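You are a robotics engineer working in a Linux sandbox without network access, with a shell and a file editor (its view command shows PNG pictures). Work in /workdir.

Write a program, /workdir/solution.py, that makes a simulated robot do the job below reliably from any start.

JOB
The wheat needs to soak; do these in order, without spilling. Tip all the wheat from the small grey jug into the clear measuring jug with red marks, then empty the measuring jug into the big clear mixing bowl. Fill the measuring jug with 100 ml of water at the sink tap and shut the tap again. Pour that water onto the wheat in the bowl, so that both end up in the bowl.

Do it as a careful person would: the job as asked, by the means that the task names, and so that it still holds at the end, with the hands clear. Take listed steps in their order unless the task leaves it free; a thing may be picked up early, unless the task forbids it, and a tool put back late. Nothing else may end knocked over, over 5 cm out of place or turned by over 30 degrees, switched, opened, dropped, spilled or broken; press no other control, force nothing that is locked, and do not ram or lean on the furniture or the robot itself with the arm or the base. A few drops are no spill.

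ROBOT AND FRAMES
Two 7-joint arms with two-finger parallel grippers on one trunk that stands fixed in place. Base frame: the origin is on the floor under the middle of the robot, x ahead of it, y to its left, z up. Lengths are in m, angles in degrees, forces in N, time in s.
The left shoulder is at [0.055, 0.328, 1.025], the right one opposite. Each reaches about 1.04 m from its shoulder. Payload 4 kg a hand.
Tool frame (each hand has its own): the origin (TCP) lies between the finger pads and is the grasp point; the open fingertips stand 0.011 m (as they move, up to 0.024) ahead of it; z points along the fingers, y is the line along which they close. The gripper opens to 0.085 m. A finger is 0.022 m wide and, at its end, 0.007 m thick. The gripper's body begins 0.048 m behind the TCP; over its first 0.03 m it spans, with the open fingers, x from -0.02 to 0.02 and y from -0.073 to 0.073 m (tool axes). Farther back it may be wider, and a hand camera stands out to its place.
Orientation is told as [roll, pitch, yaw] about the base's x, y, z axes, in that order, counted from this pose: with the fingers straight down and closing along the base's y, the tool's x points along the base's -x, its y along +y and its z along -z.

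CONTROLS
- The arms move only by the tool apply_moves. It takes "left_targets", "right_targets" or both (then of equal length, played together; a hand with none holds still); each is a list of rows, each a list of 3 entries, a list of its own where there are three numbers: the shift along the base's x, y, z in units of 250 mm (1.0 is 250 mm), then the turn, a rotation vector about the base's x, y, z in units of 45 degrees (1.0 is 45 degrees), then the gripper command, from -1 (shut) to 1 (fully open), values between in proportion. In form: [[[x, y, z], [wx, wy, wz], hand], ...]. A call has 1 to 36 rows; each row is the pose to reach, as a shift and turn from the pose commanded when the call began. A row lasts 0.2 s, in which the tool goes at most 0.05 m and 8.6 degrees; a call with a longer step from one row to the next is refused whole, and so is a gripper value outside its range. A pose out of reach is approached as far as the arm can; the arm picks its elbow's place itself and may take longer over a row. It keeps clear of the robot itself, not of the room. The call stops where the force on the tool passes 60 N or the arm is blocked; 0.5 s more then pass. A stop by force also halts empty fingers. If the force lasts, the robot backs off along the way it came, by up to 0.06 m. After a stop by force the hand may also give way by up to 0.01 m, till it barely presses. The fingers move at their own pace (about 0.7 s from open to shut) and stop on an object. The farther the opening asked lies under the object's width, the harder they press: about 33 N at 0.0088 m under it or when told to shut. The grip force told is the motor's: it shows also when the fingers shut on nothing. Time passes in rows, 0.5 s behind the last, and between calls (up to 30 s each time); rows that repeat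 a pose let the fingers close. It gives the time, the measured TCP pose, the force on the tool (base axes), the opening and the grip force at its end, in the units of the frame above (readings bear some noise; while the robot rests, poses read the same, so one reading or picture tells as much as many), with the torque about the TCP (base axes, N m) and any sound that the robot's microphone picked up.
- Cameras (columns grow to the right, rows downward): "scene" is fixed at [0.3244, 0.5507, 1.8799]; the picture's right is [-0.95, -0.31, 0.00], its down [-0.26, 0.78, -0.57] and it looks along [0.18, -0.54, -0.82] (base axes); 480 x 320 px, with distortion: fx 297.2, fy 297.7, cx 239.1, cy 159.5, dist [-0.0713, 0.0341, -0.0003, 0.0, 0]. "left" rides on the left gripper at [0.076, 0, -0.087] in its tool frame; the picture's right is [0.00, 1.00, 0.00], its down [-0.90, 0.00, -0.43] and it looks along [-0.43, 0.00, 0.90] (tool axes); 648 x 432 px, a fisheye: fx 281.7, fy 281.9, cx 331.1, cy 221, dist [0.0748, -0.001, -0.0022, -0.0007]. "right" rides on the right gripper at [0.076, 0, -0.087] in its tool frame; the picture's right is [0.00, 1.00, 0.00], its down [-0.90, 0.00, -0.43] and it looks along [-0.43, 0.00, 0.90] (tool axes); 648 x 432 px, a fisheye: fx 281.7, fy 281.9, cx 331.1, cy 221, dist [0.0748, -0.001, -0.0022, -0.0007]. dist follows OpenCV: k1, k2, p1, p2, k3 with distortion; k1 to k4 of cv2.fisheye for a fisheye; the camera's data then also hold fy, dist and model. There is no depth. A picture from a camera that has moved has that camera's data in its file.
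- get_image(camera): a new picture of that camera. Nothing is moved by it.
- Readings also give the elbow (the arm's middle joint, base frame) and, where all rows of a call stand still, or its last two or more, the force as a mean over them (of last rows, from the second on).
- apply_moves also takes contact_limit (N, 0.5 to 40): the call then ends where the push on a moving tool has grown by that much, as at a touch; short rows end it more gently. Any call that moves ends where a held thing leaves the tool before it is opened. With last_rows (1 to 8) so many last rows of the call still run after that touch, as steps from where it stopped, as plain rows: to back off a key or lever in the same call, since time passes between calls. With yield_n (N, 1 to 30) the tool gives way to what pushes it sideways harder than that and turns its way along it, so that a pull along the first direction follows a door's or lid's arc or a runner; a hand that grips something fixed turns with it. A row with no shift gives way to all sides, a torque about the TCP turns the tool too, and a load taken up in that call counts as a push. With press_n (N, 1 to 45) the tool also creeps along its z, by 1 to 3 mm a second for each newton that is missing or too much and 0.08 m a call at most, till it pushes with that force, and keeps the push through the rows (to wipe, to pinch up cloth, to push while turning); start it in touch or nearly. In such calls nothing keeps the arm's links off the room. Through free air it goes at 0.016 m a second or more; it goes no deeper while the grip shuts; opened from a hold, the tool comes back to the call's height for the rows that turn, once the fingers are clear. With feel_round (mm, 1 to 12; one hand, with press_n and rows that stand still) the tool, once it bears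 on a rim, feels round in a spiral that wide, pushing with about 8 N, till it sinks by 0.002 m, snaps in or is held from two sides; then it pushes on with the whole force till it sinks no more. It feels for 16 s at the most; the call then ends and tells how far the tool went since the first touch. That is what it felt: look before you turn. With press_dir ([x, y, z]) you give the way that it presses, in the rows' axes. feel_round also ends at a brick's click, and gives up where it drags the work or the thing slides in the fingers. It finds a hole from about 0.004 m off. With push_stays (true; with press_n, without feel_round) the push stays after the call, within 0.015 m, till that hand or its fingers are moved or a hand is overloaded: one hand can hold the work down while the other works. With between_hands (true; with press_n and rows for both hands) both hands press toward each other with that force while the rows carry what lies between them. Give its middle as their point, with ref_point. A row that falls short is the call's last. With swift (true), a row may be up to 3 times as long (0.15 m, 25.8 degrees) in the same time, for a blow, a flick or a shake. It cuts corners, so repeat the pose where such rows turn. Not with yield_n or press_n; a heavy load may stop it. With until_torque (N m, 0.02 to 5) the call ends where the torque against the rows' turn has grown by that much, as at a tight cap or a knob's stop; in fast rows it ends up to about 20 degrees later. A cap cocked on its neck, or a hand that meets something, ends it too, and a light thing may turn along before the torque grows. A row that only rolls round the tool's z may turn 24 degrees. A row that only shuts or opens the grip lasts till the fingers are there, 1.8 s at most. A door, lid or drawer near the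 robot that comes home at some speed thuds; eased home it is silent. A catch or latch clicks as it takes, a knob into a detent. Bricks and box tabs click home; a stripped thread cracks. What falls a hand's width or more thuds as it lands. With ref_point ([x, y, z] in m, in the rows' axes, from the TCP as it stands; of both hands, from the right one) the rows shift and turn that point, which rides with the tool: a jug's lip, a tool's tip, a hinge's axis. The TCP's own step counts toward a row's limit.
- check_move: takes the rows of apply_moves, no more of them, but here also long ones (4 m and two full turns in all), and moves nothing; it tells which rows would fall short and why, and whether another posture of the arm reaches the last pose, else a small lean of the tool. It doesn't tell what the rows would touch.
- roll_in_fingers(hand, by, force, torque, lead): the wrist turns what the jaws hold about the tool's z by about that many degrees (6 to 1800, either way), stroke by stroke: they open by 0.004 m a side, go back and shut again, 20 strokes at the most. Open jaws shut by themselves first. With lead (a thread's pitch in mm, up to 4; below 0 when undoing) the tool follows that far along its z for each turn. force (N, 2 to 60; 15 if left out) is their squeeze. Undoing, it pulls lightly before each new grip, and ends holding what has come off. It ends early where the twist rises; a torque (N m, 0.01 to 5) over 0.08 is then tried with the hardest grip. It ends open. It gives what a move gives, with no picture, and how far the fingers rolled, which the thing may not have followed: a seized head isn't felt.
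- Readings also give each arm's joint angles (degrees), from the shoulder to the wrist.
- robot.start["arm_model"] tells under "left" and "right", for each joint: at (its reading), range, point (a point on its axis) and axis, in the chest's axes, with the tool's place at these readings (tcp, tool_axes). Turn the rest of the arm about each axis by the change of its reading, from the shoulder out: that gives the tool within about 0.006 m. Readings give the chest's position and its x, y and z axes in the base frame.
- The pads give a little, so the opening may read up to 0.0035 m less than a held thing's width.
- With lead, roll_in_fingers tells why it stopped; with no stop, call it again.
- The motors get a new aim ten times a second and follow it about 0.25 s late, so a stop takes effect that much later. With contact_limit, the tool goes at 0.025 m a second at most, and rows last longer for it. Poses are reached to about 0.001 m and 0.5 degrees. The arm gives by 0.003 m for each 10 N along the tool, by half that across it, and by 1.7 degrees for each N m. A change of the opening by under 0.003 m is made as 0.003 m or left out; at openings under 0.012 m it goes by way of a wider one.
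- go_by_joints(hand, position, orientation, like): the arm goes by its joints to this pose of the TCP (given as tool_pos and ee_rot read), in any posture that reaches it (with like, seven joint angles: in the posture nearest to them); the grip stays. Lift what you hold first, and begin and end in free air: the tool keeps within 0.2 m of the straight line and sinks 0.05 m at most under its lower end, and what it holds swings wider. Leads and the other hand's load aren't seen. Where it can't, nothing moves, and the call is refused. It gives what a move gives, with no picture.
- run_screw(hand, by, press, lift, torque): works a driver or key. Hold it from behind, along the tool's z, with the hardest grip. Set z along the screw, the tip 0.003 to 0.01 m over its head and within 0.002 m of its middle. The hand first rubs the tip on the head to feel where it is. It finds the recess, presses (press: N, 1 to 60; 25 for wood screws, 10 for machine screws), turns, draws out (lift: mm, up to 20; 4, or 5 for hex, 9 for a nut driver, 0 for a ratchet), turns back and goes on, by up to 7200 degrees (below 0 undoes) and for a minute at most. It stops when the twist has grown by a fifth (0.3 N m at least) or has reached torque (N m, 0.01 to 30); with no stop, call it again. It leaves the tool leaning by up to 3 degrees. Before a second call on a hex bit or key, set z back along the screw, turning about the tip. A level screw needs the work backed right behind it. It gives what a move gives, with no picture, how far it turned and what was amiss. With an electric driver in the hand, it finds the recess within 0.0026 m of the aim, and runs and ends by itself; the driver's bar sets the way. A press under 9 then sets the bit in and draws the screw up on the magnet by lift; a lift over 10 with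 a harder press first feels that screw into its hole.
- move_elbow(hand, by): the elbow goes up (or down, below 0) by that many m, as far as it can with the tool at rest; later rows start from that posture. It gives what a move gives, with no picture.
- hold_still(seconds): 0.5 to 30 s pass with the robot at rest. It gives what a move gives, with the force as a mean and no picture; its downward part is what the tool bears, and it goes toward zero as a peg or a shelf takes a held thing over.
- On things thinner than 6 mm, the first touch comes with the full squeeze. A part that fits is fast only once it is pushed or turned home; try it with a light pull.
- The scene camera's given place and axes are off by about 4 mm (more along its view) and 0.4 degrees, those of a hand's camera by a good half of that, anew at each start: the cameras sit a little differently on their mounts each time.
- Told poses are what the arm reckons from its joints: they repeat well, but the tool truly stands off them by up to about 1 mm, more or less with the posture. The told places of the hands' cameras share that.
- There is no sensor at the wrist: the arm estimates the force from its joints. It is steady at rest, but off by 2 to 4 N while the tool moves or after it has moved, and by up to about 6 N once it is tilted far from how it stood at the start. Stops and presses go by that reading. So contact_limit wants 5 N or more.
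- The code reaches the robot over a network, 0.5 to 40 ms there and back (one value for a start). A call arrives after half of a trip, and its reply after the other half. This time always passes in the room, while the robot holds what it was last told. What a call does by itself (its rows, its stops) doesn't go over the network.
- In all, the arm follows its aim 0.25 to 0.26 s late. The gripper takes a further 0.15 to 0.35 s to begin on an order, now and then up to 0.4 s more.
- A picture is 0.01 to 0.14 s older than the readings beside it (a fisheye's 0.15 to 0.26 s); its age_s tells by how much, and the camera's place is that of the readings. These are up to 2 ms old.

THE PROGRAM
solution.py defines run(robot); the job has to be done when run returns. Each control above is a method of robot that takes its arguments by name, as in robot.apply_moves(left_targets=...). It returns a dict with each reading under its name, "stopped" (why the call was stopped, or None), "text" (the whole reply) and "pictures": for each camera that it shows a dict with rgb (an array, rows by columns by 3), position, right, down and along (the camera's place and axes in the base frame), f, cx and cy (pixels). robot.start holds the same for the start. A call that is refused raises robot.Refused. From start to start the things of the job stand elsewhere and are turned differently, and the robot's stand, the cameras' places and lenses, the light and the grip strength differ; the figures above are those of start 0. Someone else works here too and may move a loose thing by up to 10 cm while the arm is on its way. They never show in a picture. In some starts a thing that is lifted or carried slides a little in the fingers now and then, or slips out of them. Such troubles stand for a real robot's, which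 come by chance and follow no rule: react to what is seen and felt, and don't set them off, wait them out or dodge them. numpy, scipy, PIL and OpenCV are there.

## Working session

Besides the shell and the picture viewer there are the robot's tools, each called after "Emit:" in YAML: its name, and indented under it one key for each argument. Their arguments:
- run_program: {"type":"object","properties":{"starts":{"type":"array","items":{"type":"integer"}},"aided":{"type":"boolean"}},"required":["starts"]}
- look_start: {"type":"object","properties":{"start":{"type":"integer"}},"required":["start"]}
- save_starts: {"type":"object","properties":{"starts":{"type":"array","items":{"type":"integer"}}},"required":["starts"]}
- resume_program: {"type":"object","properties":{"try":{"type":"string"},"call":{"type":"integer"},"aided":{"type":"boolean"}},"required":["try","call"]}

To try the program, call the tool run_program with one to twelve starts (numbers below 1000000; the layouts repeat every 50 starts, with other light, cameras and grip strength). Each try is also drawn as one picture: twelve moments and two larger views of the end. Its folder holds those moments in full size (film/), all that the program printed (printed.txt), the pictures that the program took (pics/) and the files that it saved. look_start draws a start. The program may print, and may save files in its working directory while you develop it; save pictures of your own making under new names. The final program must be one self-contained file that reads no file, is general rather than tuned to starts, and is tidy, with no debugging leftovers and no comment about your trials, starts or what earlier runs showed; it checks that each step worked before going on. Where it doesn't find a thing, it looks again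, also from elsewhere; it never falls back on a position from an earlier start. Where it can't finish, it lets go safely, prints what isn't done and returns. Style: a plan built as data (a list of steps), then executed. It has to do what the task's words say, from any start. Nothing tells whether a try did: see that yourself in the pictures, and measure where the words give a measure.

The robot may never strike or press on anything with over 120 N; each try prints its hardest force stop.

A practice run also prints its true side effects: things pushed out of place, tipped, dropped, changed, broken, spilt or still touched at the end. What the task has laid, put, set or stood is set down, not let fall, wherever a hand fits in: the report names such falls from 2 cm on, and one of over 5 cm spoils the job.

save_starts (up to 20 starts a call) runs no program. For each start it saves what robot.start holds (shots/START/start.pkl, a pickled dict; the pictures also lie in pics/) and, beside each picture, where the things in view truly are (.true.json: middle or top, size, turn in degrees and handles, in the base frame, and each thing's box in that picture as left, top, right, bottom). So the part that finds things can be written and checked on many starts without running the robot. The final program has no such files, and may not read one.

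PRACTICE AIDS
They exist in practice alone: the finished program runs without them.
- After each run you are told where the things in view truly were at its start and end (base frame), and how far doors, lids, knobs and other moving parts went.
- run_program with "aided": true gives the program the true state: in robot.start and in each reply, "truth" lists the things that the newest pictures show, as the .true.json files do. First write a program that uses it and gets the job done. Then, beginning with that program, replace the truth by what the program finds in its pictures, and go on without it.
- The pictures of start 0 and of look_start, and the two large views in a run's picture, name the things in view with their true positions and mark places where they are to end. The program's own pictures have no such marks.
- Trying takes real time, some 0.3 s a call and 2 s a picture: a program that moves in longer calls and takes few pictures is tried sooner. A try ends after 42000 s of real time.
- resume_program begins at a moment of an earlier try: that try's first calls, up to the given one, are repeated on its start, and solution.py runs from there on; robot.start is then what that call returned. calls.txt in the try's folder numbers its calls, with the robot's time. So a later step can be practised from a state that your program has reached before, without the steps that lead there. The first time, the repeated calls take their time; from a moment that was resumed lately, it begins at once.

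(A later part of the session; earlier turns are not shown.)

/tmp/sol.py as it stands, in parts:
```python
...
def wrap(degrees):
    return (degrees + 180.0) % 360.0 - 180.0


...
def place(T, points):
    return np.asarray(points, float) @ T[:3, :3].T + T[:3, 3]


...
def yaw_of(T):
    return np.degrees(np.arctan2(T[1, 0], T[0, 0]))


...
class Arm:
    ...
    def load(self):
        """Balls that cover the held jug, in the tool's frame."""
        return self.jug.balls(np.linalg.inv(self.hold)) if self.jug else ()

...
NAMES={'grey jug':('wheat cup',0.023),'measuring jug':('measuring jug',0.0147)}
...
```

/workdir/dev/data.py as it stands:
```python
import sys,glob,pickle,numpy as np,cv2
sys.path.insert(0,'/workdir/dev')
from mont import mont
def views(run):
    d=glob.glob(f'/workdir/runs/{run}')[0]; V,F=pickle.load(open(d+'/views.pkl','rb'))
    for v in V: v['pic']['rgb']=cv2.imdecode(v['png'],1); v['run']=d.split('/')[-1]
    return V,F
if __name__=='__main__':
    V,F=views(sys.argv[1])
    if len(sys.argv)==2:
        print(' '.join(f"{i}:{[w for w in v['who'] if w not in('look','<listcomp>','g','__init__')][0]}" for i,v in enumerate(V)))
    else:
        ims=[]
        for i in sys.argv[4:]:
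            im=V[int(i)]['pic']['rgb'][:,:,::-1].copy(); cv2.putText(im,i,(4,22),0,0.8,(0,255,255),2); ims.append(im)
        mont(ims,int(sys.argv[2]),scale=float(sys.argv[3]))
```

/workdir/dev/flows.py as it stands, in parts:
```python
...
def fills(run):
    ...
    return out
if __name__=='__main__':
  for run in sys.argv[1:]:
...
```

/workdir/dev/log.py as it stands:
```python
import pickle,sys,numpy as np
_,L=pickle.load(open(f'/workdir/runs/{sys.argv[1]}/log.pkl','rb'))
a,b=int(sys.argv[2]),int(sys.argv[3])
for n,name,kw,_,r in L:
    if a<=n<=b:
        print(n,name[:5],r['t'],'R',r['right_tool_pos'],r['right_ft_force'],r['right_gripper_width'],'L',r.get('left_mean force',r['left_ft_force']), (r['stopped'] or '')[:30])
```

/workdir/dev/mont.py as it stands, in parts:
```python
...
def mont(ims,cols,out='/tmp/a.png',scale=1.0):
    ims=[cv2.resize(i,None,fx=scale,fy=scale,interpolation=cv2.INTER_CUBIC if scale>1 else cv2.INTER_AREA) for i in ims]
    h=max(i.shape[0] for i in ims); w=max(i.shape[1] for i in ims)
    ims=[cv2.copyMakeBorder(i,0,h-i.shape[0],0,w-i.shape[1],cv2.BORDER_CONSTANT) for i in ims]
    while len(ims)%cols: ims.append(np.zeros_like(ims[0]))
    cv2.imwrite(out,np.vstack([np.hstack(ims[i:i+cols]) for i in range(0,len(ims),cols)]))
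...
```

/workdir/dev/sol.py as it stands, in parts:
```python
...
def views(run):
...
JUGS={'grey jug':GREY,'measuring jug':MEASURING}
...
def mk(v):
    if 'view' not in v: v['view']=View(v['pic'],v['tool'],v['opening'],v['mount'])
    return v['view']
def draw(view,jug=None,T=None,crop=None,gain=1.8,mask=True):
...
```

View /tmp/a.png

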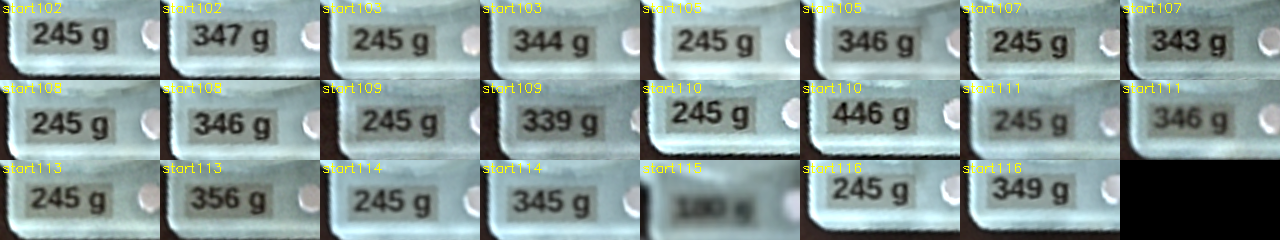

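```bash
cd /workdir; python dev/flows.py $(ls runs | grep ^020_) | tr -d '\n' | sed 's/==/\n/g; s/020_start//g' | cut -c1-260; echo; for s in 102 111; do awk '{split($7,a,"="); if (a[2]>110) print}' runs/020_start$s/wall.txt; tail -1 runs/020_start$s/wall.txt; done; grep -E 'find_corner \[2' runs/020_*/printed.txt | cut -c15-90
```

```text
 102 288.3 1.0539 lever [(3.1, 7.8)]  [3r 1.1 dz12.1] 2.1:12(-0.0,0.1) 3.1:22 4.2:40 5.2:53 6.2:82  [4r 7.5 dz0.1]  [2r 8.4 dz0.1]  [2r 9.4 dz0.2]
 103 289.2 1.0553 lever [(3.7, 7.5)]  [3r 1.7 dz11.7] 2.7:18 3.7:29 4.7:43 5.8:57  [7r 8.3 dz0.0]  [2r 9.4 dz0.0]  [2r 10.3 dz0.0]
 105 319.9 1.0553 lever [(3.2, 7.7)]  [3r 1.1 dz11.9] 2.2:33(0.1,-0.5) 3.2:45 4.2:57 5.3:77 6.3:96  [4r 7.6 dz0.0]  [2r 8.5 dz-0.1]  [2r 9.5 dz0.0]
 107 287.0 1.0534 lever [(3.2, 7.9)]  [3r 1.1 dz12.3] 2.2:39(0.0,0.0) 3.2:39 4.3:52 5.3:67  [7r 8.0 dz0.0]  [2r 8.9 dz0.0]  [2r 9.9 dz0.0]
 108 300.2 1.0528 lever [(3.4, 8.5)]  [3r 1.3 dz12.8] 2.3:27(0.0,-0.0) 3.4:43 4.4:62 5.5:176(0.2,0.1)  [5r 7.1 dz0.0]  [2r 8.1 dz0.0]  [2r 9.0 dz0.0]
 109 342.5 1.0549 lever [(3.2, 7.5)]  [3r 1.1 dz12.1] 2.2:15(-0.2,0.1) 3.2:22 4.3:56 5.4:73  [8r 7.5 dz0.1]  [2r 8.4 dz0.0]  [2r 9.4 dz0.1]
 110 328.1 1.0564 lever [(3.3, 7.3)]  [3r 1.2 dz11.4] 2.2:86 3.3:93 4.3:116 5.4:105(0.4,0.7) 6.4:-12(0.1,1.1)  [6r 8.1 dz0.0]  [2r 9.0 dz-0.1]  [2r 10.0 dz0.0]
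 110 437.1 1.0562 lever [(3.2, 7.4)]  [3r 1.1 dz11.6] 2.2:13 3.2:31 4.3:50 5.3:64 6.3:78  [5r 7.9 dz-0.1]  [2r 8.8 dz-0.1]  [2r 9.7 dz0.0]
 111 285.8 1.0549 lever [(3.2, 7.6)]  [3r 1.1 dz11.7] 2.1:21 3.2:34 4.2:47 5.2:62 6.3:78  [5r 7.8 dz-0.1]  [2r 8.7 dz-0.1]  [2r 9.6 dz-0.1]
 113 281.0 1.0518 lever [(3.2, 9.6)]  [3r 1.2 dz13.5] 2.2:32 3.2:52 4.3:74 5.3:97  [4r 6.7 dz-0.8]  [2r 7.6 dz-0.9]  [2r 8.5 dz-0.4]
 114 323.9 1.0573 lever [(3.1, 7.5)]  [3r 1.1 dz11.6] 2.1:25(0.0,-0.0) 3.1:36 4.2:52 5.2:67 6.2:82  [5r 7.7 dz-0.2]  [2r 8.7 dz-0.2]  [2r 9.6 dz-0.1]
 116 258.9 1.055 lever [(3.2, 7.3)]  [3r 1.1 dz10.9] 2.2:28 3.2:34 4.3:50 5.4:64 6.4:77  [6r 8.2 dz0.0]  [2r 9.1 dz-0.1]  [2r 10.0 dz0.0]

07:58:13 n=165 apply_moves rows=5 t=340.3 dt=1.5 wall=162
08:00:59 n=166 apply_moves rows=5 t=341.8 dt=1.5 wall=166
08:07:12 n=167 apply_moves rows=5 t=343.3 dt=1.6 wall=373
08:11:29 n=168 apply_moves rows=5 t=344.9 dt=1.5 wall=257
08:15:32 n=169 apply_moves rows=5 t=346.4 dt=1.7 wall=242
08:19:10 n=170 apply_moves rows=5 t=348.1 dt=1.7 wall=219
08:24:30 n=187 go_by_joints rows=0 t=387.8 dt=3.3 wall=15
07:58:26 n=157 apply_moves rows=14 t=329.8 dt=5.8 wall=178
08:02:10 n=158 apply_moves rows=5 t=335.6 dt=2.3 wall=224
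08:05:45 n=159 apply_moves rows=5 t=337.9 dt=1.6 wall=215
08:14:26 n=160 apply_moves rows=5 t=339.5 dt=2.2 wall=521
08:17:59 n=161 apply_moves rows=5 t=341.7 dt=1.6 wall=213
08:20:42 n=162 apply_moves rows=5 t=343.3 dt=1.5 wall=163
08:25:14 n=180 go_by_joints rows=0 t=382.3 dt=2.9 wall=13
102/printed.txt:    find_corner [2, 3] t 22.8  [-1. -4.] 
103/printed.txt:    find_corner [2, 3] t 24.3  [-2. -1.] 
105/printed.txt:    find_corner [2, 3] t 23.3  [ 0. -1.] 
107/printed.txt:    find_corner [2, 3] t 24.5  [-2.  2.] 
108/printed.txt:    find_corner [2, 3] t 23.0  [-0. -4.] 
109/printed.txt:    find_corner [2, 3] t 23.4  [-3. -2.] 
110/printed.txt:    find_corner [2, 3] t 23.4  [-1. -2.] 
111/printed.txt:    find_corner [2, 3] t 21.2  [ 1. -2.] 
113/printed.txt:    find_corner [2, 3] t 23.2  [-2. -2.] 
114/printed.txt:    find_corner [2, 3] t 23.5  [-1. -2.] 
115/printed.txt:    find_corner [2, 3] t 24.6  [ 1. -4.] 
116/printed.txt:    find_corner [2, 3] t 26.8  [2. 0.] 
```

```bash
cd /workdir; python dev/log.py 020_start115 86 98 | cut -c1-90; cat > /tmp/c1.py <<'E'
import sys; sys.path.insert(0,'/workdir/dev')
from sol import *
ims=[]
for r in ('020_start115','020_start111','020_start102'):
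    V,F=views(r); k=[f[1][0] for f in F if f[0]=='confirm_jug' and f[2][0]=='grey jug' and 'unhook' in V[f[1][0]]['who']][0]
    for i in (k-1,k):
        v=V[i]; print(r,i,v['t'],v['tool'][:3,3].round(4),[(t['centre'],t['yaw'],t['tilt'],t['foot_top_z']) for t in v['truth'] if t['name']=='wheat cup'])
        ims.append(draw(mk(v),mask=False,gain=1.5))
mont(ims,2)
E
OMP_NUM_THREADS=1 python /tmp/c1.py; grep -h -B3 -A1 'lower right.*w=0.01' runs/020_start111/printed.txt | cut -c1-150
```

```text
86 go_by 189.0 R [0.4653, -0.485, 1.1167] [-1.4, 0.4, -2.0] 0.0156 L [-3.3, 2.2, 2.0] 
88 apply 193.8 R [0.4663, -0.4843, 0.9705] [-2.8, 2.5, -0.6] 0.0156 L [-3.1, 1.4, 1.9] 
89 apply 197.0 R [0.4657, -0.4845, 0.9453] [-2.6, 1.3, 0.4] 0.0156 L [-3.3, 2.6, 1.0] stop
90 apply 199.0 R [0.4657, -0.4846, 0.9453] [-2.4, 0.4, -0.4] 0.0276 L [-2.6, 1.68, -0.25] 
91 apply 200.3 R [0.4656, -0.4845, 0.9464] [-2.1, 2.6, -1.3] 0.0276 L [-2.8, 1.6, -0.3] 
92 apply 202.8 R [0.4273, -0.523, 0.9555] [0.4, 2.8, -1.7] 0.0276 L [-2.4, 1.1, -0.1] 
94 apply 207.1 R [0.4101, -0.5405, 1.0203] [-2.6, 1.3, -1.9] 0.0276 L [-2.1, 0.7, 0.8] 
95 go_by 210.7 R [0.583, -0.5001, 1.1928] [-0.6, 1.7, -4.6] 0.0281 L [-2.5, 1.7, 1.3] 
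96 go_by 213.9 R [0.5086, -0.3734, 1.436] [0.0, 3.5, -3.6] 0.0281 L [-1.2, 1.2, 1.2] 
97 go_by 216.6 R [0.4506, -0.4733, 1.3921] [0.4, 2.2, -0.6] 0.0281 L [-1.8, 1.8, -0.1] 
98 go_by 219.2 R [0.3602, -0.3735, 1.2702] [0.1, -0.8, 0.4] 0.0276 L [-1.6, 4.3, 0.1] 
020_start115 18 189.0 [ 0.4653 -0.485   1.1167] [([0.433, -0.445, 1.112], -47.0, 1, [1.073, 1.151])]
020_start115 19 202.8 [ 0.4273 -0.523   0.9555] [([0.414, -0.473, 0.944], -76.0, 4, [0.902, 0.986])]
020_start111 18 179.6 [ 0.6156 -0.483   1.1161] [([0.595, -0.438, 1.11], -71.0, 12, [1.061, 1.158])]
020_start111 19 192.7 [ 0.5773 -0.5219  0.9552] [([0.6, -0.437, 0.941], -73.0, 0, [0.903, 0.979])]
020_start102 18 177.2 [ 0.5146 -0.4839  1.1154] [([0.481, -0.443, 1.112], -47.0, 3, [1.071, 1.153])]
020_start102 19 192.1 [ 0.4764 -0.5225  0.9559] [([0.48, -0.443, 0.941], -47.0, 0, [0.903, 0.979])]
   begin right n=82 t=179.6 q=[-45, 37, 4, 91, 98, -88, -52] w=0.0148 z=1.1161 F=[-1.0, -0.2, -2.8]
    find_hold [18] t 179.6 NONE grey jug off None [0.38]
  [85 t=187.0] stopped in row 11 (right hand): the force on the tool changed by as much as was asked; the commanded pose now lies on the row's line, a
   lower right n=85 t=187.0 q=[-46, 54, 3, 95, 96, -85, -31] w=0.0144 z=0.9479 F=[0.8, -1.1, 0.6]
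    confirm_jug [19] t 192.7 NONE grey jug err None prior 34mm/29d [0.45]
```

View /tmp/a.png

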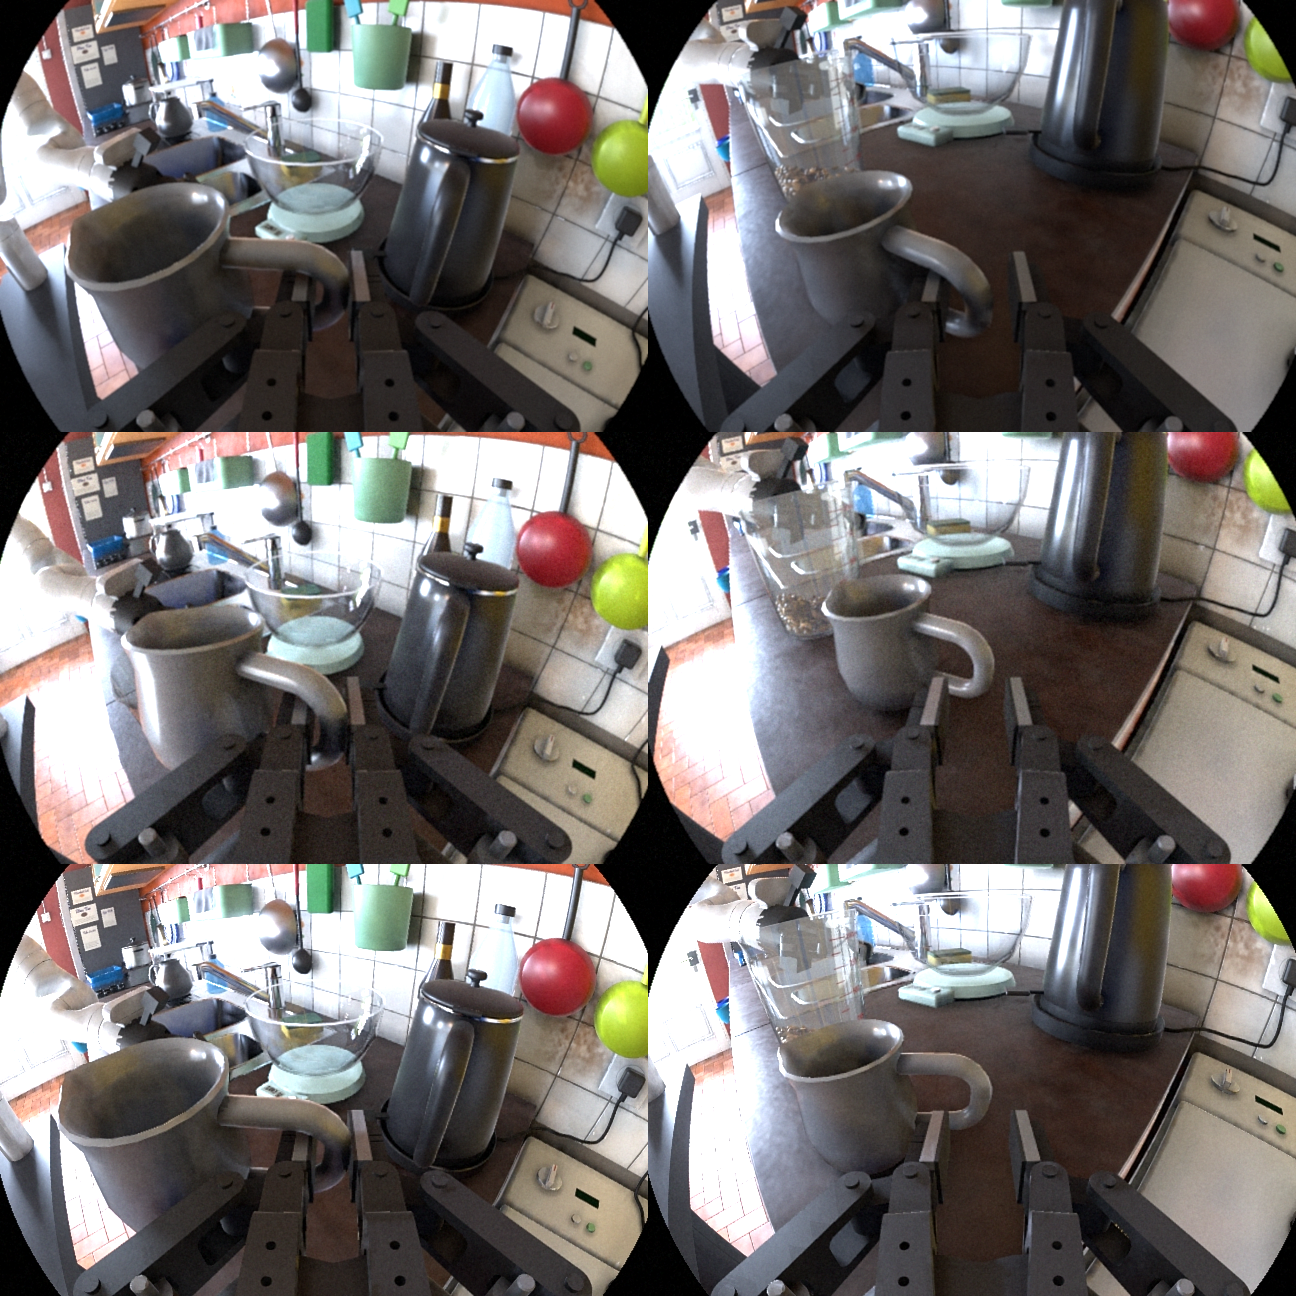

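```bash
cd /workdir
cat > dev/holds.py <<'E'
import sys; sys.path.insert(0,'/workdir/dev')
from sol import *
def true_hold(v,j):
    n,o=NAMES[j.name]; t=[t for t in v['truth'] or [] if t['name']==n]
    if not t: return None
    t=t[0]; c=np.array(t['centre']); nom=v['tool']@np.linalg.inv(j.hook); cn=place(nom,(o,0,j.height/2))
    return (nom[:3,:3].T@(c-cn)*1000).round().astype(int).tolist(), round(wrap(t['yaw']-yaw_of(nom))), t['tilt'], round(np.degrees(np.arccos(min(1,nom[2,2]))))
if __name__=='__main__':
  for r in sys.argv[2:]:
    V,F=_views(r) if 0 else pickle.load(open(f'/workdir/runs/{r}/views.pkl','rb')); s=r[4:]
    for f in F:
        if f[0]=='find_hold' and f[2][0][0]==sys.argv[1]:
            j=JUGS[f[2][0]]; v=V[f[1][0]]; h=true_hold(v,j)
            if h is None: continue
            e='NONE' if f[3] is None else '%.0f'%(1000*np.linalg.norm(place(v['tool']@np.linalg.inv(f[3]),(NAMES[j.name][1],0,j.height/2))-[t for t in v['truth'] if t['name']==NAMES[j.name][0]][0]['centre']))
            s+=f" | {f[1][0]}: {h[0]} y{h[1]} t{h[2]}/{h[3]} e{e}".replace(', ',',')
    print(s)
E
export OMP_NUM_THREADS=1; python dev/holds.py g $(ls runs | grep -E '^020_'); python - <<'E'
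import pickle,glob,numpy as np,sys
sys.path.insert(0,'/workdir/dev')
from flows import fills
rows=[]
for run in sorted(x.split('/')[-1] for x in glob.glob('/workdir/runs/0[12][90]_*')):
    try: lev=[f[2:4] for f in pickle.load(open(f'/workdir/runs/{run}/views.pkl','rb'))[1] if f[0]=='lever']
    except Exception: continue
    for c in fills(run):
        shut=c[-2][2]
        for t,a in lev:
            r=[x[2] for x in c if abs(x[2]['t']-t)<0.15]
            if r and a and a[0]>1:
                r=r[0]; from scipy.spatial.transform import Rotation as R
                d=(R.from_euler('xyz',r['right_ee_rot'],True)*R.from_euler('xyz',shut['right_ee_rot'],True).inv()).as_rotvec(True)
                rows.append((a[0],(r['right_tool_pos'][2]-shut['right_tool_pos'][2])*1000,d[1],r['right_ft_force'][2]-shut['right_ft_force'][2],(shut['right_tool_pos'][2]-1.055)*1000,(r['right_tool_pos'][0]-shut['right_tool_pos'][0])*1000))
A=np.array(rows); print(len(A))
for cols in ([1],[1,2],[1,3],[1,4],[1,2,3],[1,2,4],[1,2,3,4]):
    M=np.column_stack([A[:,cols],np.ones(len(A))]); k=np.linalg.lstsq(M,A[:,0],rcond=None)[0]; e=M@k-A[:,0]; print(cols,k.round(3),e.std().round(3),np.abs(e).max().round(2))
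E
```

```text
start102 | 15: [0,2,1] y-1 t3/0 e3 | 16: [0,2,2] y-2 t1/2 e5 | 17: [-1,1,1] y-2 t2/3 e7 | 18: [-1,1,1] y-2 t3/0 e4
start103 | 15: [1,3,0] y-1 t0/0 e3 | 16: [0,3,-1] y-1 t1/1 e3 | 17: [0,2,0] y-2 t0/0 e3
start105 | 18: [0,4,0] y-1 t0/0 e2 | 19: [0,3,0] y-2 t2/2 e3 | 20: [0,3,1] y-5 t10/0 e2
start107 | 15: [1,1,2] y-2 t2/0 e2 | 16: [1,1,2] y-1 t1/3 e3 | 17: [1,0,1] y-2 t2/0 e2
start108 | 15: [1,5,2] y-2 t3/0 e2 | 16: [1,4,2] y-1 t1/3 e4 | 17: [1,4,3] y-2 t2/4 e3 | 18: [1,4,2] y-1 t3/0 e2
start109 | 21: [0,2,1] y-3 t1/0 e2 | 22: [1,2,0] y-3 t1/1 e6 | 23: [1,2,0] y-3 t3/2 e1 | 24: [0,2,0] y-3 t1/2 e2 | 25: [0,2,0] y-3 t1/0 e2
start110 | 18: [1,1,0] y-3 t1/0 e2 | 19: [2,1,0] y-2 t0/1 e3 | 20: [2,0,0] y-2 t1/0 e3
start111 | 15: [1,0,1] y-2 t3/0 e2 | 16: [0,2,2] y-3 t5/3 e2 | 17: [0,2,1] y-3 t1/7 e3 | 18: [6,13,-2] y-26 t12/0 eNONE | 19: [8,72,-10] y-28 t0/0 eNONE
start113 | 15: [1,3,3] y-2 t3/0 e0 | 16: [0,3,3] y-2 t1/4 e3 | 17: [0,3,4] y-2 t4/0 e2
start114 | 21: [1,2,0] y-3 t1/0 e3 | 22: [1,3,0] y-3 t1/3 e3 | 23: [1,2,0] y-3 t3/0 e2
start115 | 15: [1,2,0] y-2 t0/0 e2 | 16: [1,2,0] y-2 t1/1 e4 | 17: [2,1,0] y-2 t1/1 e7 | 18: [1,1,0] y-2 t1/0 e1 | 19: [7,22,-7] y-31 t4/0 eNONE
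start116 | 12: [1,1,1] y-3 t1/0 e1 | 13: [1,1,1] y-2 t2/3 e2 | 14: [1,1,1] y-3 t1/0 e2 | 15: [1,1,1] y-2 t2/0 e1
31
[1] [ 0.675 -0.368] 0.13 0.29
[1, 2] [ 0.653  0.033 -0.398] 0.13 0.29
[1, 3] [ 0.675  0.003 -0.358] 0.13 0.29
[1, 4] [ 0.67  -0.053 -0.329] 0.119 0.28
[1, 2, 3] [ 0.654  0.031  0.002 -0.389] 0.13 0.29
[1, 2, 4] [ 0.394  0.406 -0.114 -0.655] 0.102 0.2
[1, 2, 3, 4] [ 0.392  0.412  0.018 -0.12  -0.599] 0.1 0.19
```

```bash
cd /workdir; ls; ls dev; wc -l dev/p*.py; cat dev/build.sh
```

```text
dev
pics
runs
shots
solution.py
start0
am4.py
base.py
build.sh
calib.py
cam.py
data.py
dbg.py
drift.py
evalc.py
evalh.py
evalv.py
exp.sh
exp_cal.py
exp_common.py
exp_floor.py
exp_pinch.py
exp_pour.py
exp_tap.py
explore.py
fake.py
flows.py
harness.py
held.py
holds.py
kin.py
log.py
mkexp.py
mont.py
old_arm.txt
old_job.txt
p1_geometry.py
p2_room.py
p3_arm.py
p4_things.py
p5_vision.py
p6_job.py
scale.py
show.py
sol.py
stations.py
tools_truth.py
  111 dev/p1_geometry.py
   58 dev/p2_room.py
  240 dev/p3_arm.py
   81 dev/p4_things.py
  259 dev/p5_vision.py
  523 dev/p6_job.py
 1272 total
#!/bin/sh
# build.sh final | seen
cd /workdir; cat dev/p[1-9]_*.py > /tmp/sol.py
case $1 in seen) cat dev/harness.py >> /tmp/sol.py;; esac
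python -m py_compile /tmp/sol.py && cp /tmp/sol.py solution.py
```

```bash
cd /workdir/dev; cat p1_geometry.py p2_room.py p3_arm.py
```

```text
from dataclasses import dataclass
from itertools import permutations, product
from typing import Callable

import cv2
import numpy as np
from scipy.spatial.transform import Rotation

X, Y, Z = np.eye(3)
FINGERS_DOWN = np.diag([-1.0, 1.0, -1.0])
COUNTER = 0.903


class Trouble(Exception):
    """A step cannot be done."""


class NoWay(Trouble):
    """An arm cannot get to where it is wanted."""


def first_way(action, options, complaint):
    """Do something with the first of some options that the arm has a way for."""
    for option in options:
        try:
            return action(option)
        except NoWay:
            continue
    raise NoWay(complaint)


# ---------------------------------------------------------------- geometry

def unit(v):
    v = np.asarray(v, float)
    return v / np.linalg.norm(v, axis=-1, keepdims=True)


def bearing(degrees):
    a = np.radians(degrees)
    return np.stack([np.cos(a), np.sin(a), 0 * a], -1)


def wrap(degrees):
    return (degrees + 180.0) % 360.0 - 180.0


def spin(axis, degrees):
    return Rotation.from_rotvec(unit(axis) * np.radians(degrees)).as_matrix()


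def pose(position=(0, 0, 0), rotation=np.eye(3)):
    T = np.eye(4)
    T[:3, :3], T[:3, 3] = rotation, position
    return T


def place(T, points):
    return np.asarray(points, float) @ T[:3, :3].T + T[:3, 3]


def shifted(T, by):
    return pose(by) @ T


def backed(T, distance):
    return T @ pose(-distance * Z)


def turned(T, point, axis, degrees):
    return pose(point, spin(axis, degrees)) @ pose(-np.asarray(point)) @ T


def standing(x, y, yaw):
    return pose((x, y, COUNTER), spin(Z, yaw))


def yaw_of(T):
    return np.degrees(np.arctan2(T[1, 0], T[0, 0]))


def pointing(heading, dip, roll=0.0):
    """Tool axes for fingers along a heading, dipped; with no roll the camera is on top."""
    return spin(Z, heading) @ spin(Y, dip) @ spin(X, roll) @ np.column_stack([Z, -Y, X])


def gap(A, B):
    """Distance and angle between two poses."""
    turn = Rotation.from_matrix(B[:3, :3] @ A[:3, :3].T).magnitude()
    return np.linalg.norm(B[:3, 3] - A[:3, 3]), np.degrees(turn)


def between(A, B, share):
    turn = Rotation.from_matrix(B[:3, :3] @ A[:3, :3].T).as_rotvec()
    return pose(A[:3, 3] + share * (B[:3, 3] - A[:3, 3]), Rotation.from_rotvec(share * turn).as_matrix() @ A[:3, :3])


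def resample(path, step, angle, ease=False):
    """Poses along a path, behind its first, at most a step and an angle apart."""
    lengths = [max(d / step, a / angle, 1e-6) for d, a in (gap(A, B) for A, B in zip(path, path[1:]))]
    marks = np.concatenate([[0], np.cumsum(lengths)])
    count = int(np.ceil(marks[-1])) + (3 if ease else 0)
    pace = np.ones(max(count, 1))
    if ease:
        pace = np.minimum(1, np.minimum(np.arange(1, count + 1), np.arange(count, 0, -1)) / 4)
    out = []
    for s in np.cumsum(pace) / pace.sum() * marks[-1]:
        i = min(np.searchsorted(marks, s), len(lengths)) - 1
        out.append(between(path[i], path[i + 1], min(1.0, (s - marks[i]) / lengths[i])))
    return out


# ---------------------------------------------------------------- the kitchen
# Fixed fittings, measured from the front right corner of the sink's steel top.

KITCHEN_EDGES = [  # the ends of straight edges at the height of the counter
    ((-0.088, -0.46), (-0.088, 0.80)), ((-0.08, -0.471), (0.40, -0.471)),                # counter
    ((0.0, 0.01), (0.0, 0.85)), ((0.01, 0.0), (0.22, 0.0)), ((0.47, 0.10), (0.47, 0.58)),  # the sink's top
    ((0.033, 0.29), (0.033, 0.51)), ((0.38, 0.29), (0.38, 0.51)),                        # big basin
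    ((0.08, 0.24), (0.33, 0.24)), ((0.08, 0.558), (0.33, 0.558)),
    ((0.045, 0.07), (0.045, 0.16)), ((0.292, 0.07), (0.292, 0.16)),                      # small basin
    ((0.08, 0.037), (0.26, 0.037)), ((0.08, 0.198), (0.26, 0.198))]
LEVER_END, LEVER_PIVOT = np.array([0.345, 0.20, 1.055]), np.array([0.43, 0.20, 1.03])
OUTLET = np.array([0.26, 0.312, 1.033])
BOXES = [  # lower and upper corners
    ((-0.09, -1.00, 0.00), (0.60, 2.00, 0.905)),   # counter
    ((0.17, -0.21, 0.90), (0.39, -0.01, 0.932)),   # scale
    ((0.12, -0.25, 1.48), (0.60, 2.00, 2.50)),     # wall cupboard
    ((0.30, -1.00, 1.38), (0.60, -0.25, 2.50)),    # wall shelf
    ((0.40, -1.00, 0.90), (0.60, 0.12, 1.50)),     # what hangs and stands at the wall
    ((0.44, 0.12, 0.90), (0.60, 0.40, 1.50)),
    ((0.36, 0.40, 0.90), (0.60, 2.00, 1.50)),
    ((0.12, 0.64, 0.90), (0.60, 2.00, 1.12)),      # draining board
    ((0.00, -0.90, 0.80), (0.27, -0.58, 1.07)),    # toaster
    ((-1.50, -1.50, 0.00), (0.60, -0.90, 2.50)),   # door
    ((-0.34, -0.90, 1.00), (-0.15, -0.82, 1.08)),  # its handle
]
POSTS = [  # x, y, radius, foot, top
    (0.312, -0.35, 0.085, 0.90, 1.15),   # kettle
    (0.200, -0.38, 0.035, 0.90, 1.11),   # its handle
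    (0.260, 0.312, 0.020, 1.03, 1.077),  # the tap's spout
    (0.300, 0.284, 0.015, 1.01, 1.07),
    (0.420, 0.200, 0.025, 0.90, 1.05),   # the tap's column
]
OWN_BOXES = [((-0.20, -0.45, 0.60), (0.18, 0.45, 0.76))]
OWN_POSTS = [(-0.10, 0.0, 0.06, 0.0, 1.9), (0.0, 0.0, 0.13, 1.68, 1.95)]


class Obstacles:
    """Boxes, upright cylinders and balls in the base frame."""

    def __init__(self, corner, posts=(), balls=()):
        at = np.append(corner, 0)
        self.boxes = np.array([np.array(b) + at for b in BOXES] + OWN_BOXES)
        self.posts = np.array([np.add(p, [*corner, 0, 0, 0]) for p in POSTS] + OWN_POSTS + list(posts))
        self.balls = np.reshape(balls, (-1, 4))

    def distance(self, points):
        p = points[..., None, :].astype(np.float32)
        out = np.maximum(self.boxes[:, 0] - p, p - self.boxes[:, 1])
        best = (np.linalg.norm(np.maximum(out, 0), axis=-1) + np.minimum(out.max(-1), 0)).min(-1)
        across = np.linalg.norm(p[..., :2] - self.posts[:, :2], axis=-1) - self.posts[:, 2]
        along = np.maximum(self.posts[:, 3] - p[..., 2], p[..., 2] - self.posts[:, 4])
        to_posts = np.hypot(np.maximum(across, 0), np.maximum(along, 0)) + np.minimum(np.maximum(across, along), 0)
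        best = np.minimum(best, to_posts.min(-1))
        if len(self.balls):
            best = np.minimum(best, (np.linalg.norm(p - self.balls[:, :3], axis=-1) - self.balls[:, 3]).min(-1))
        return best


# ---------------------------------------------------------------- the arms

HAND_BALLS = np.array([  # tool frame: x, y, z, radius
    (0, 0.025, -0.005, 0.016), (0, -0.025, -0.005, 0.016),
    (0, 0.048, -0.06, 0.027), (0, -0.048, -0.06, 0.027),
    (-0.009, 0, -0.10, 0.046), (0, 0, -0.15, 0.045), (0, 0, -0.20, 0.045), (0, 0, -0.255, 0.048),
    (0.08, 0, -0.095, 0.022), (0.058, 0.025, -0.15, 0.03), (0.058, -0.025, -0.15, 0.03)])
LINK_RADIUS = 0.06
OPEN = 0.085
ROW_TIME = 0.2


class Chain:
    """Kinematics of one arm, for many postures at once; angles in radians."""

    def __init__(self, model, chest):
        self.zero, self.limits = np.radians(model['at']), np.radians(model['range'])
        self.points, self.axes = np.array(model['point']) + chest, unit(model['axis'])
        self.tool = pose(np.array(model['tcp']) + chest, np.array(model['tool_axes']).T)
        self.cross = np.array([np.cross(np.eye(3), a) for a in self.axes])

    def forward(self, q):
        T = np.tile(np.eye(4), (len(q), 1, 1))
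        points, axes = np.zeros((2, len(q), 7, 3))
        for j, K in enumerate(self.cross):
            R = T[:, :3, :3]
            points[:, j], axes[:, j] = R @ self.points[j] + T[:, :3, 3], R @ self.axes[j]
            d = (q[:, j] - self.zero[j])[:, None, None]
            T[:, :3, :3] = R @ (np.eye(3) + np.sin(d) * K + (1 - np.cos(d)) * (K @ K))
            T[:, :3, 3] = points[:, j] - T[:, :3, :3] @ self.points[j]
        return T @ self.tool, points, axes

    def solve(self, q, goal, rounds):
        """Least-motion steps toward a tool pose; gives the postures and what they miss by."""
        for done in range(rounds + 1):
            T, points, axes = self.forward(q)
            turn = Rotation.from_matrix(goal[:3, :3] @ T[:, :3, :3].transpose(0, 2, 1)).as_rotvec()
            error = np.concatenate([goal[:3, 3] - T[:, :3, 3], 0.3 * turn], 1)
            if done == rounds or np.abs(error).max() < 3e-4:
                return q, np.linalg.norm(error, axis=1)
            J = np.concatenate([np.cross(axes, T[:, None, :3, 3] - points), 0.3 * axes], 2)
            step = (J @ np.linalg.solve(J.transpose(0, 2, 1) @ J + 4e-4 * np.eye(6), error[..., None]))[..., 0]
            step /= np.maximum(1, np.abs(step).max(1, keepdims=True) / 0.4)
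            q = np.clip(q + step, self.limits[:, 0], self.limits[:, 1])

    def postures(self, goal):
        """Distinct postures, with the elbow up, that put the tool at a pose."""
        q = np.random.default_rng(0).uniform(*self.limits.T, (160, 7)) * [0.35, 0.2, 0.25, 0.9, 0.8, 0.8, 0.8] + 0.4 * np.eye(7)[1]
        q, miss = self.solve(q, goal, 30)
        q = q[(miss < 1e-3) & (np.abs(q[:, 0]) < 1.7) & (q[:, 1] > -0.5) & (np.abs(q[:, 2]) < 1.3)]
        return q[np.unique(np.round(q / 0.3), axis=0, return_index=True)[1]]

    def balls(self, q, extra=()):
        """Centres and radii of balls that cover the arm from its upper half to the fingers."""
        T, points, _ = self.forward(q)
        shoulder, elbow, wrist = points[:, 1], points[:, 3], points[:, 5]
        links = [shoulder + s * (elbow - shoulder) for s in (0.5, 0.75, 1)]
        links += [elbow + s * (wrist - elbow) for s in (0.25, 0.5, 0.75, 1)]
        carried = np.vstack([HAND_BALLS, np.reshape(extra, (-1, 4))])
        hand = carried[:, :3] @ T[:, :3, :3].transpose(0, 2, 1) + T[:, None, :3, 3]
        return np.concatenate([np.stack(links, 1), hand], 1), np.append([LINK_RADIUS] * len(links), carried[:, 3])

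    def room(self, q, obstacles, extra=()):
        """Least clearance of each posture; the links have to keep more than the hand."""
        centres, radii = self.balls(q, extra)
        free = obstacles.distance(centres) - radii
        free[:, :7] -= 0.02
        own = np.linalg.norm(centres[:, 6:, :2] - self.points[0, :2], axis=-1) - 0.06
        own = np.hypot(np.maximum(own, 0), np.maximum(centres[:, 6:, 2] - 1.09, 0)) - radii[6:]
        return np.minimum(free.min(1), own.min(1))

    def merit(self, q, path, obstacles):
        """How well each posture goes on along a path: clear, within the limits and without swinging."""
        slack, room = np.full((2, len(q)), np.inf)
        miss, swing = np.zeros((2, len(q)))
        for goal in [path[0]] + resample(path, 0.04, 10):
            before = q
            q, off = self.solve(q, goal, 4)
            miss, swing = np.maximum(miss, off), np.maximum(swing, np.abs(q - before).max(1))
            margin = np.minimum(q - self.limits[:, 0], self.limits[:, 1] - q) * [1, 1.5, 1, 3, 1, 3, 1]
            slack, room = np.minimum(slack, margin.min(1)), np.minimum(room, self.room(q, obstacles))
        score = np.minimum(slack, 0.6) + 10 * np.minimum(room, 0.04) - np.maximum(swing - 0.2, 0)
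        return np.where((miss < 0.003) & (room > 0) & (slack > 0.04), score, -np.inf)

    def route(self, start, end, obstacles, extra=()):
        """Postures by way of which the joints go from one posture to another, keeping a load upright."""
        floor = min(0.03, self.room(np.array([start, end]), obstacles, extra).min() - 0.003)
        up = self.forward(end[None])[0][0, 2, :3]

        def clear(a, b):
            q = np.linspace(a, b, 6 + int(np.abs(b - a).max() / 0.07))
            upright = not len(extra) or (self.forward(q)[0][:, 2, :3] @ up).min() > np.cos(np.radians(25))
            return upright and self.room(q, obstacles, extra).min() > floor

        if clear(start, end):
            return [end]
        rng = np.random.default_rng(1)
        vias = (start + end) / 2 + rng.normal(size=(600, 7)) * rng.uniform(0.1, 0.9, (600, 1))
        vias = np.clip(vias, self.limits[:, 0] + 0.1, self.limits[:, 1] - 0.1)
        vias = vias[self.room(vias, obstacles, extra) > 0.04]
        for via in sorted(vias, key=lambda v: np.linalg.norm(v - start) + np.linalg.norm(v - end)):
            if clear(start, via) and clear(via, end):
                return [via, end]
        return None


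class Arm:
    """One arm with its hand, what it holds, and what was last told and read."""

    def __init__(self, robot, side, readings):
        self.robot, self.side, self.readings = robot, side, readings
        self.chain = Chain(robot.start['arm_model'][side], np.array(robot.start['chest position']))
        self.aim, self.opening = self.at, OPEN
        picture = robot.start['pictures'][side]
        self.mount = find_mount(picture, self.at)
        self.seen = readings['t'], View(picture, self.at, OPEN, self.mount)  # the camera's last view, with its time
        self.jug = self.hold = None  # the jug in the hand, and the tool's pose in that jug's frame
        self.gripped = 0.0           # the fingers' width when they took it
        self.lost = None             # a jug that has slipped from them, with its last pose

    def read(self, name):
        return np.array(self.readings[f'{self.side}_{name}'])

    @property
    def at(self):
        turn = Rotation.from_euler('xyz', self.read('ee_rot'), degrees=True).as_matrix()
        return pose(self.read('tool_pos'), turn @ FINGERS_DOWN)

    @property
    def joints(self):
        return np.radians(self.read('joint angles'))

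    @property
    def width(self):
        return float(self.read('gripper_width'))

    @property
    def carried(self):
        """The pose of the held jug."""
        return self.aim @ np.linalg.inv(self.hold)

    @property
    def load(self):
        """Balls that cover the held jug, in the tool's frame."""
        return self.jug.balls(np.linalg.inv(self.hold)) if self.jug else ()

    def take_reply(self, reply, aim):
        self.readings.update(reply)
        self.aim = self.at if reply['stopped'] else aim
        if self.jug and self.width < 0.45 * self.gripped:
            self.lost, self.jug = (self.jug, self.carried), None
            raise Trouble(f'the {self.lost[0].name} slipped out of the {self.side} hand')
        return reply['stopped']

    def look(self):
        if self.seen[0] != self.readings['t']:
            picture = self.robot.get_image(camera=self.side)['pictures'][self.side]
            self.seen = self.readings['t'], View(picture, self.at, self.width, self.mount)
        return self.seen[1]

    def see_hold(self):
        """Measure how the jug lies in the fingers; tells whether it has slid."""
        found = find_hold(self.jug, self.look(), self.at)
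        if found is None:
            return False
        (distance, turn), self.hold = gap(self.hold, found), found
        return distance > 0.005 or turn > 4

    def holds(self, point):
        """Tool poses in the held jug's frame that put a point of it right, and make up for all, half or none of its lean."""
        turns = [between(self.jug.hook, self.hold, share)[:3, :3] for share in (1, 0.5, 0)]
        return [pose(point - R @ place(np.linalg.inv(self.hold), point), R) for R in turns]

    def play(self, poses, **options):
        """One call of rows; tells why it was stopped, if it was."""
        rows = [[((T[:3, 3] - self.aim[:3, 3]) / 0.25).tolist(),
                 (Rotation.from_matrix(T[:3, :3] @ self.aim[:3, :3].T).as_rotvec() / (np.pi / 4)).tolist(),
                 2 * self.opening / OPEN - 1] for T in poses]
        return self.take_reply(self.robot.apply_moves(**{f'{self.side}_targets': rows}, **options), poses[-1])

    def follow(self, *path, step=0.03, angle=6.0, rows=30):
        """Go along a path through free air, with a short rest after so many rows."""
        poses = resample([self.aim, *path], step, angle, ease=True)
        for part in np.array_split(poses, -(-len(poses) // rows)):
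            stopped = self.play(part)
            distance, turn = gap(self.at, part[-1])
            if stopped or distance > 0.012 or turn > 4:
                raise Trouble(f'the {self.side} arm did not get where it was sent ({stopped or "fell short"})')

    def retrace(self, path):
        """Go back to the head of a path, from wherever on it the hand is."""
        poses = [path[0]] + resample(path, 0.01, 5)
        nearest = np.argmin([np.dot(gap(T, self.aim), (200, 1)) for T in poses])
        self.follow(*poses[nearest::-1], step=0.02)

    def feel(self, goal, step=0.005):
        """Go slowly to a pose or to a touch; tells whether it got there."""
        return not self.play(resample([self.aim, goal], step, 2), contact_limit=8)

    def set_opening(self, opening):
        if opening != self.opening:
            self.opening = opening
            self.play([self.aim] * 5)

    def choices(self, paths, obstacles):
        """The paths that can be followed, each by its index with a posture to begin it in; the best first."""
        found = []
        for index, path in enumerate(paths):
            nearest, miss = self.chain.solve(self.joints[None], path[0], 30)
            q = np.vstack([self.chain.postures(path[0]), nearest[miss < 1e-3]])
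            if len(q):
                score = self.chain.merit(q, path, obstacles) - 0.06 * np.linalg.norm(q - self.joints, axis=1)
                score -= 0.05 * np.abs(q[:, 0]) + 0.08 * np.abs(q[:, 2]) + 0.04 * np.abs(q[:, 4])
                found += [(s, index, posture) for s, posture in zip(score, q) if np.isfinite(s)]
        return [choice[1:] for choice in sorted(found, key=lambda choice: -choice[0])]

    def swing(self, q):
        """Go by the joints to a posture, in stretches short enough to keep to the straight way."""
        for via in np.linspace(self.joints, q, 2 + int(np.abs(q - self.joints).max() / 1.2))[1:]:
            T = self.chain.forward(via[None])[0][0]
            angles = Rotation.from_matrix(T[:3, :3] @ FINGERS_DOWN).as_euler('xyz', degrees=True)
            stopped = self.take_reply(self.robot.go_by_joints(
                hand=self.side, position=T[:3, 3].tolist(), orientation=angles.tolist(), like=np.degrees(via).tolist()), T)
            if stopped:
                raise Trouble(f'the {self.side} arm was stopped ({stopped})')

    def begin(self, paths, obstacles, on_path=None):
        """Go to the head of the best of some paths, in a posture that suits all of it; gives its index."""
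        for index, q in self.choices(paths, on_path or obstacles)[:12]:
            route = self.chain.route(self.joints, q, obstacles, self.load)
            if route is None:
                continue
            try:
                for posture in route:
                    self.swing(posture)
                return index
            except self.robot.Refused:
                continue
        raise NoWay(f'the {self.side} arm has no clear way')
```

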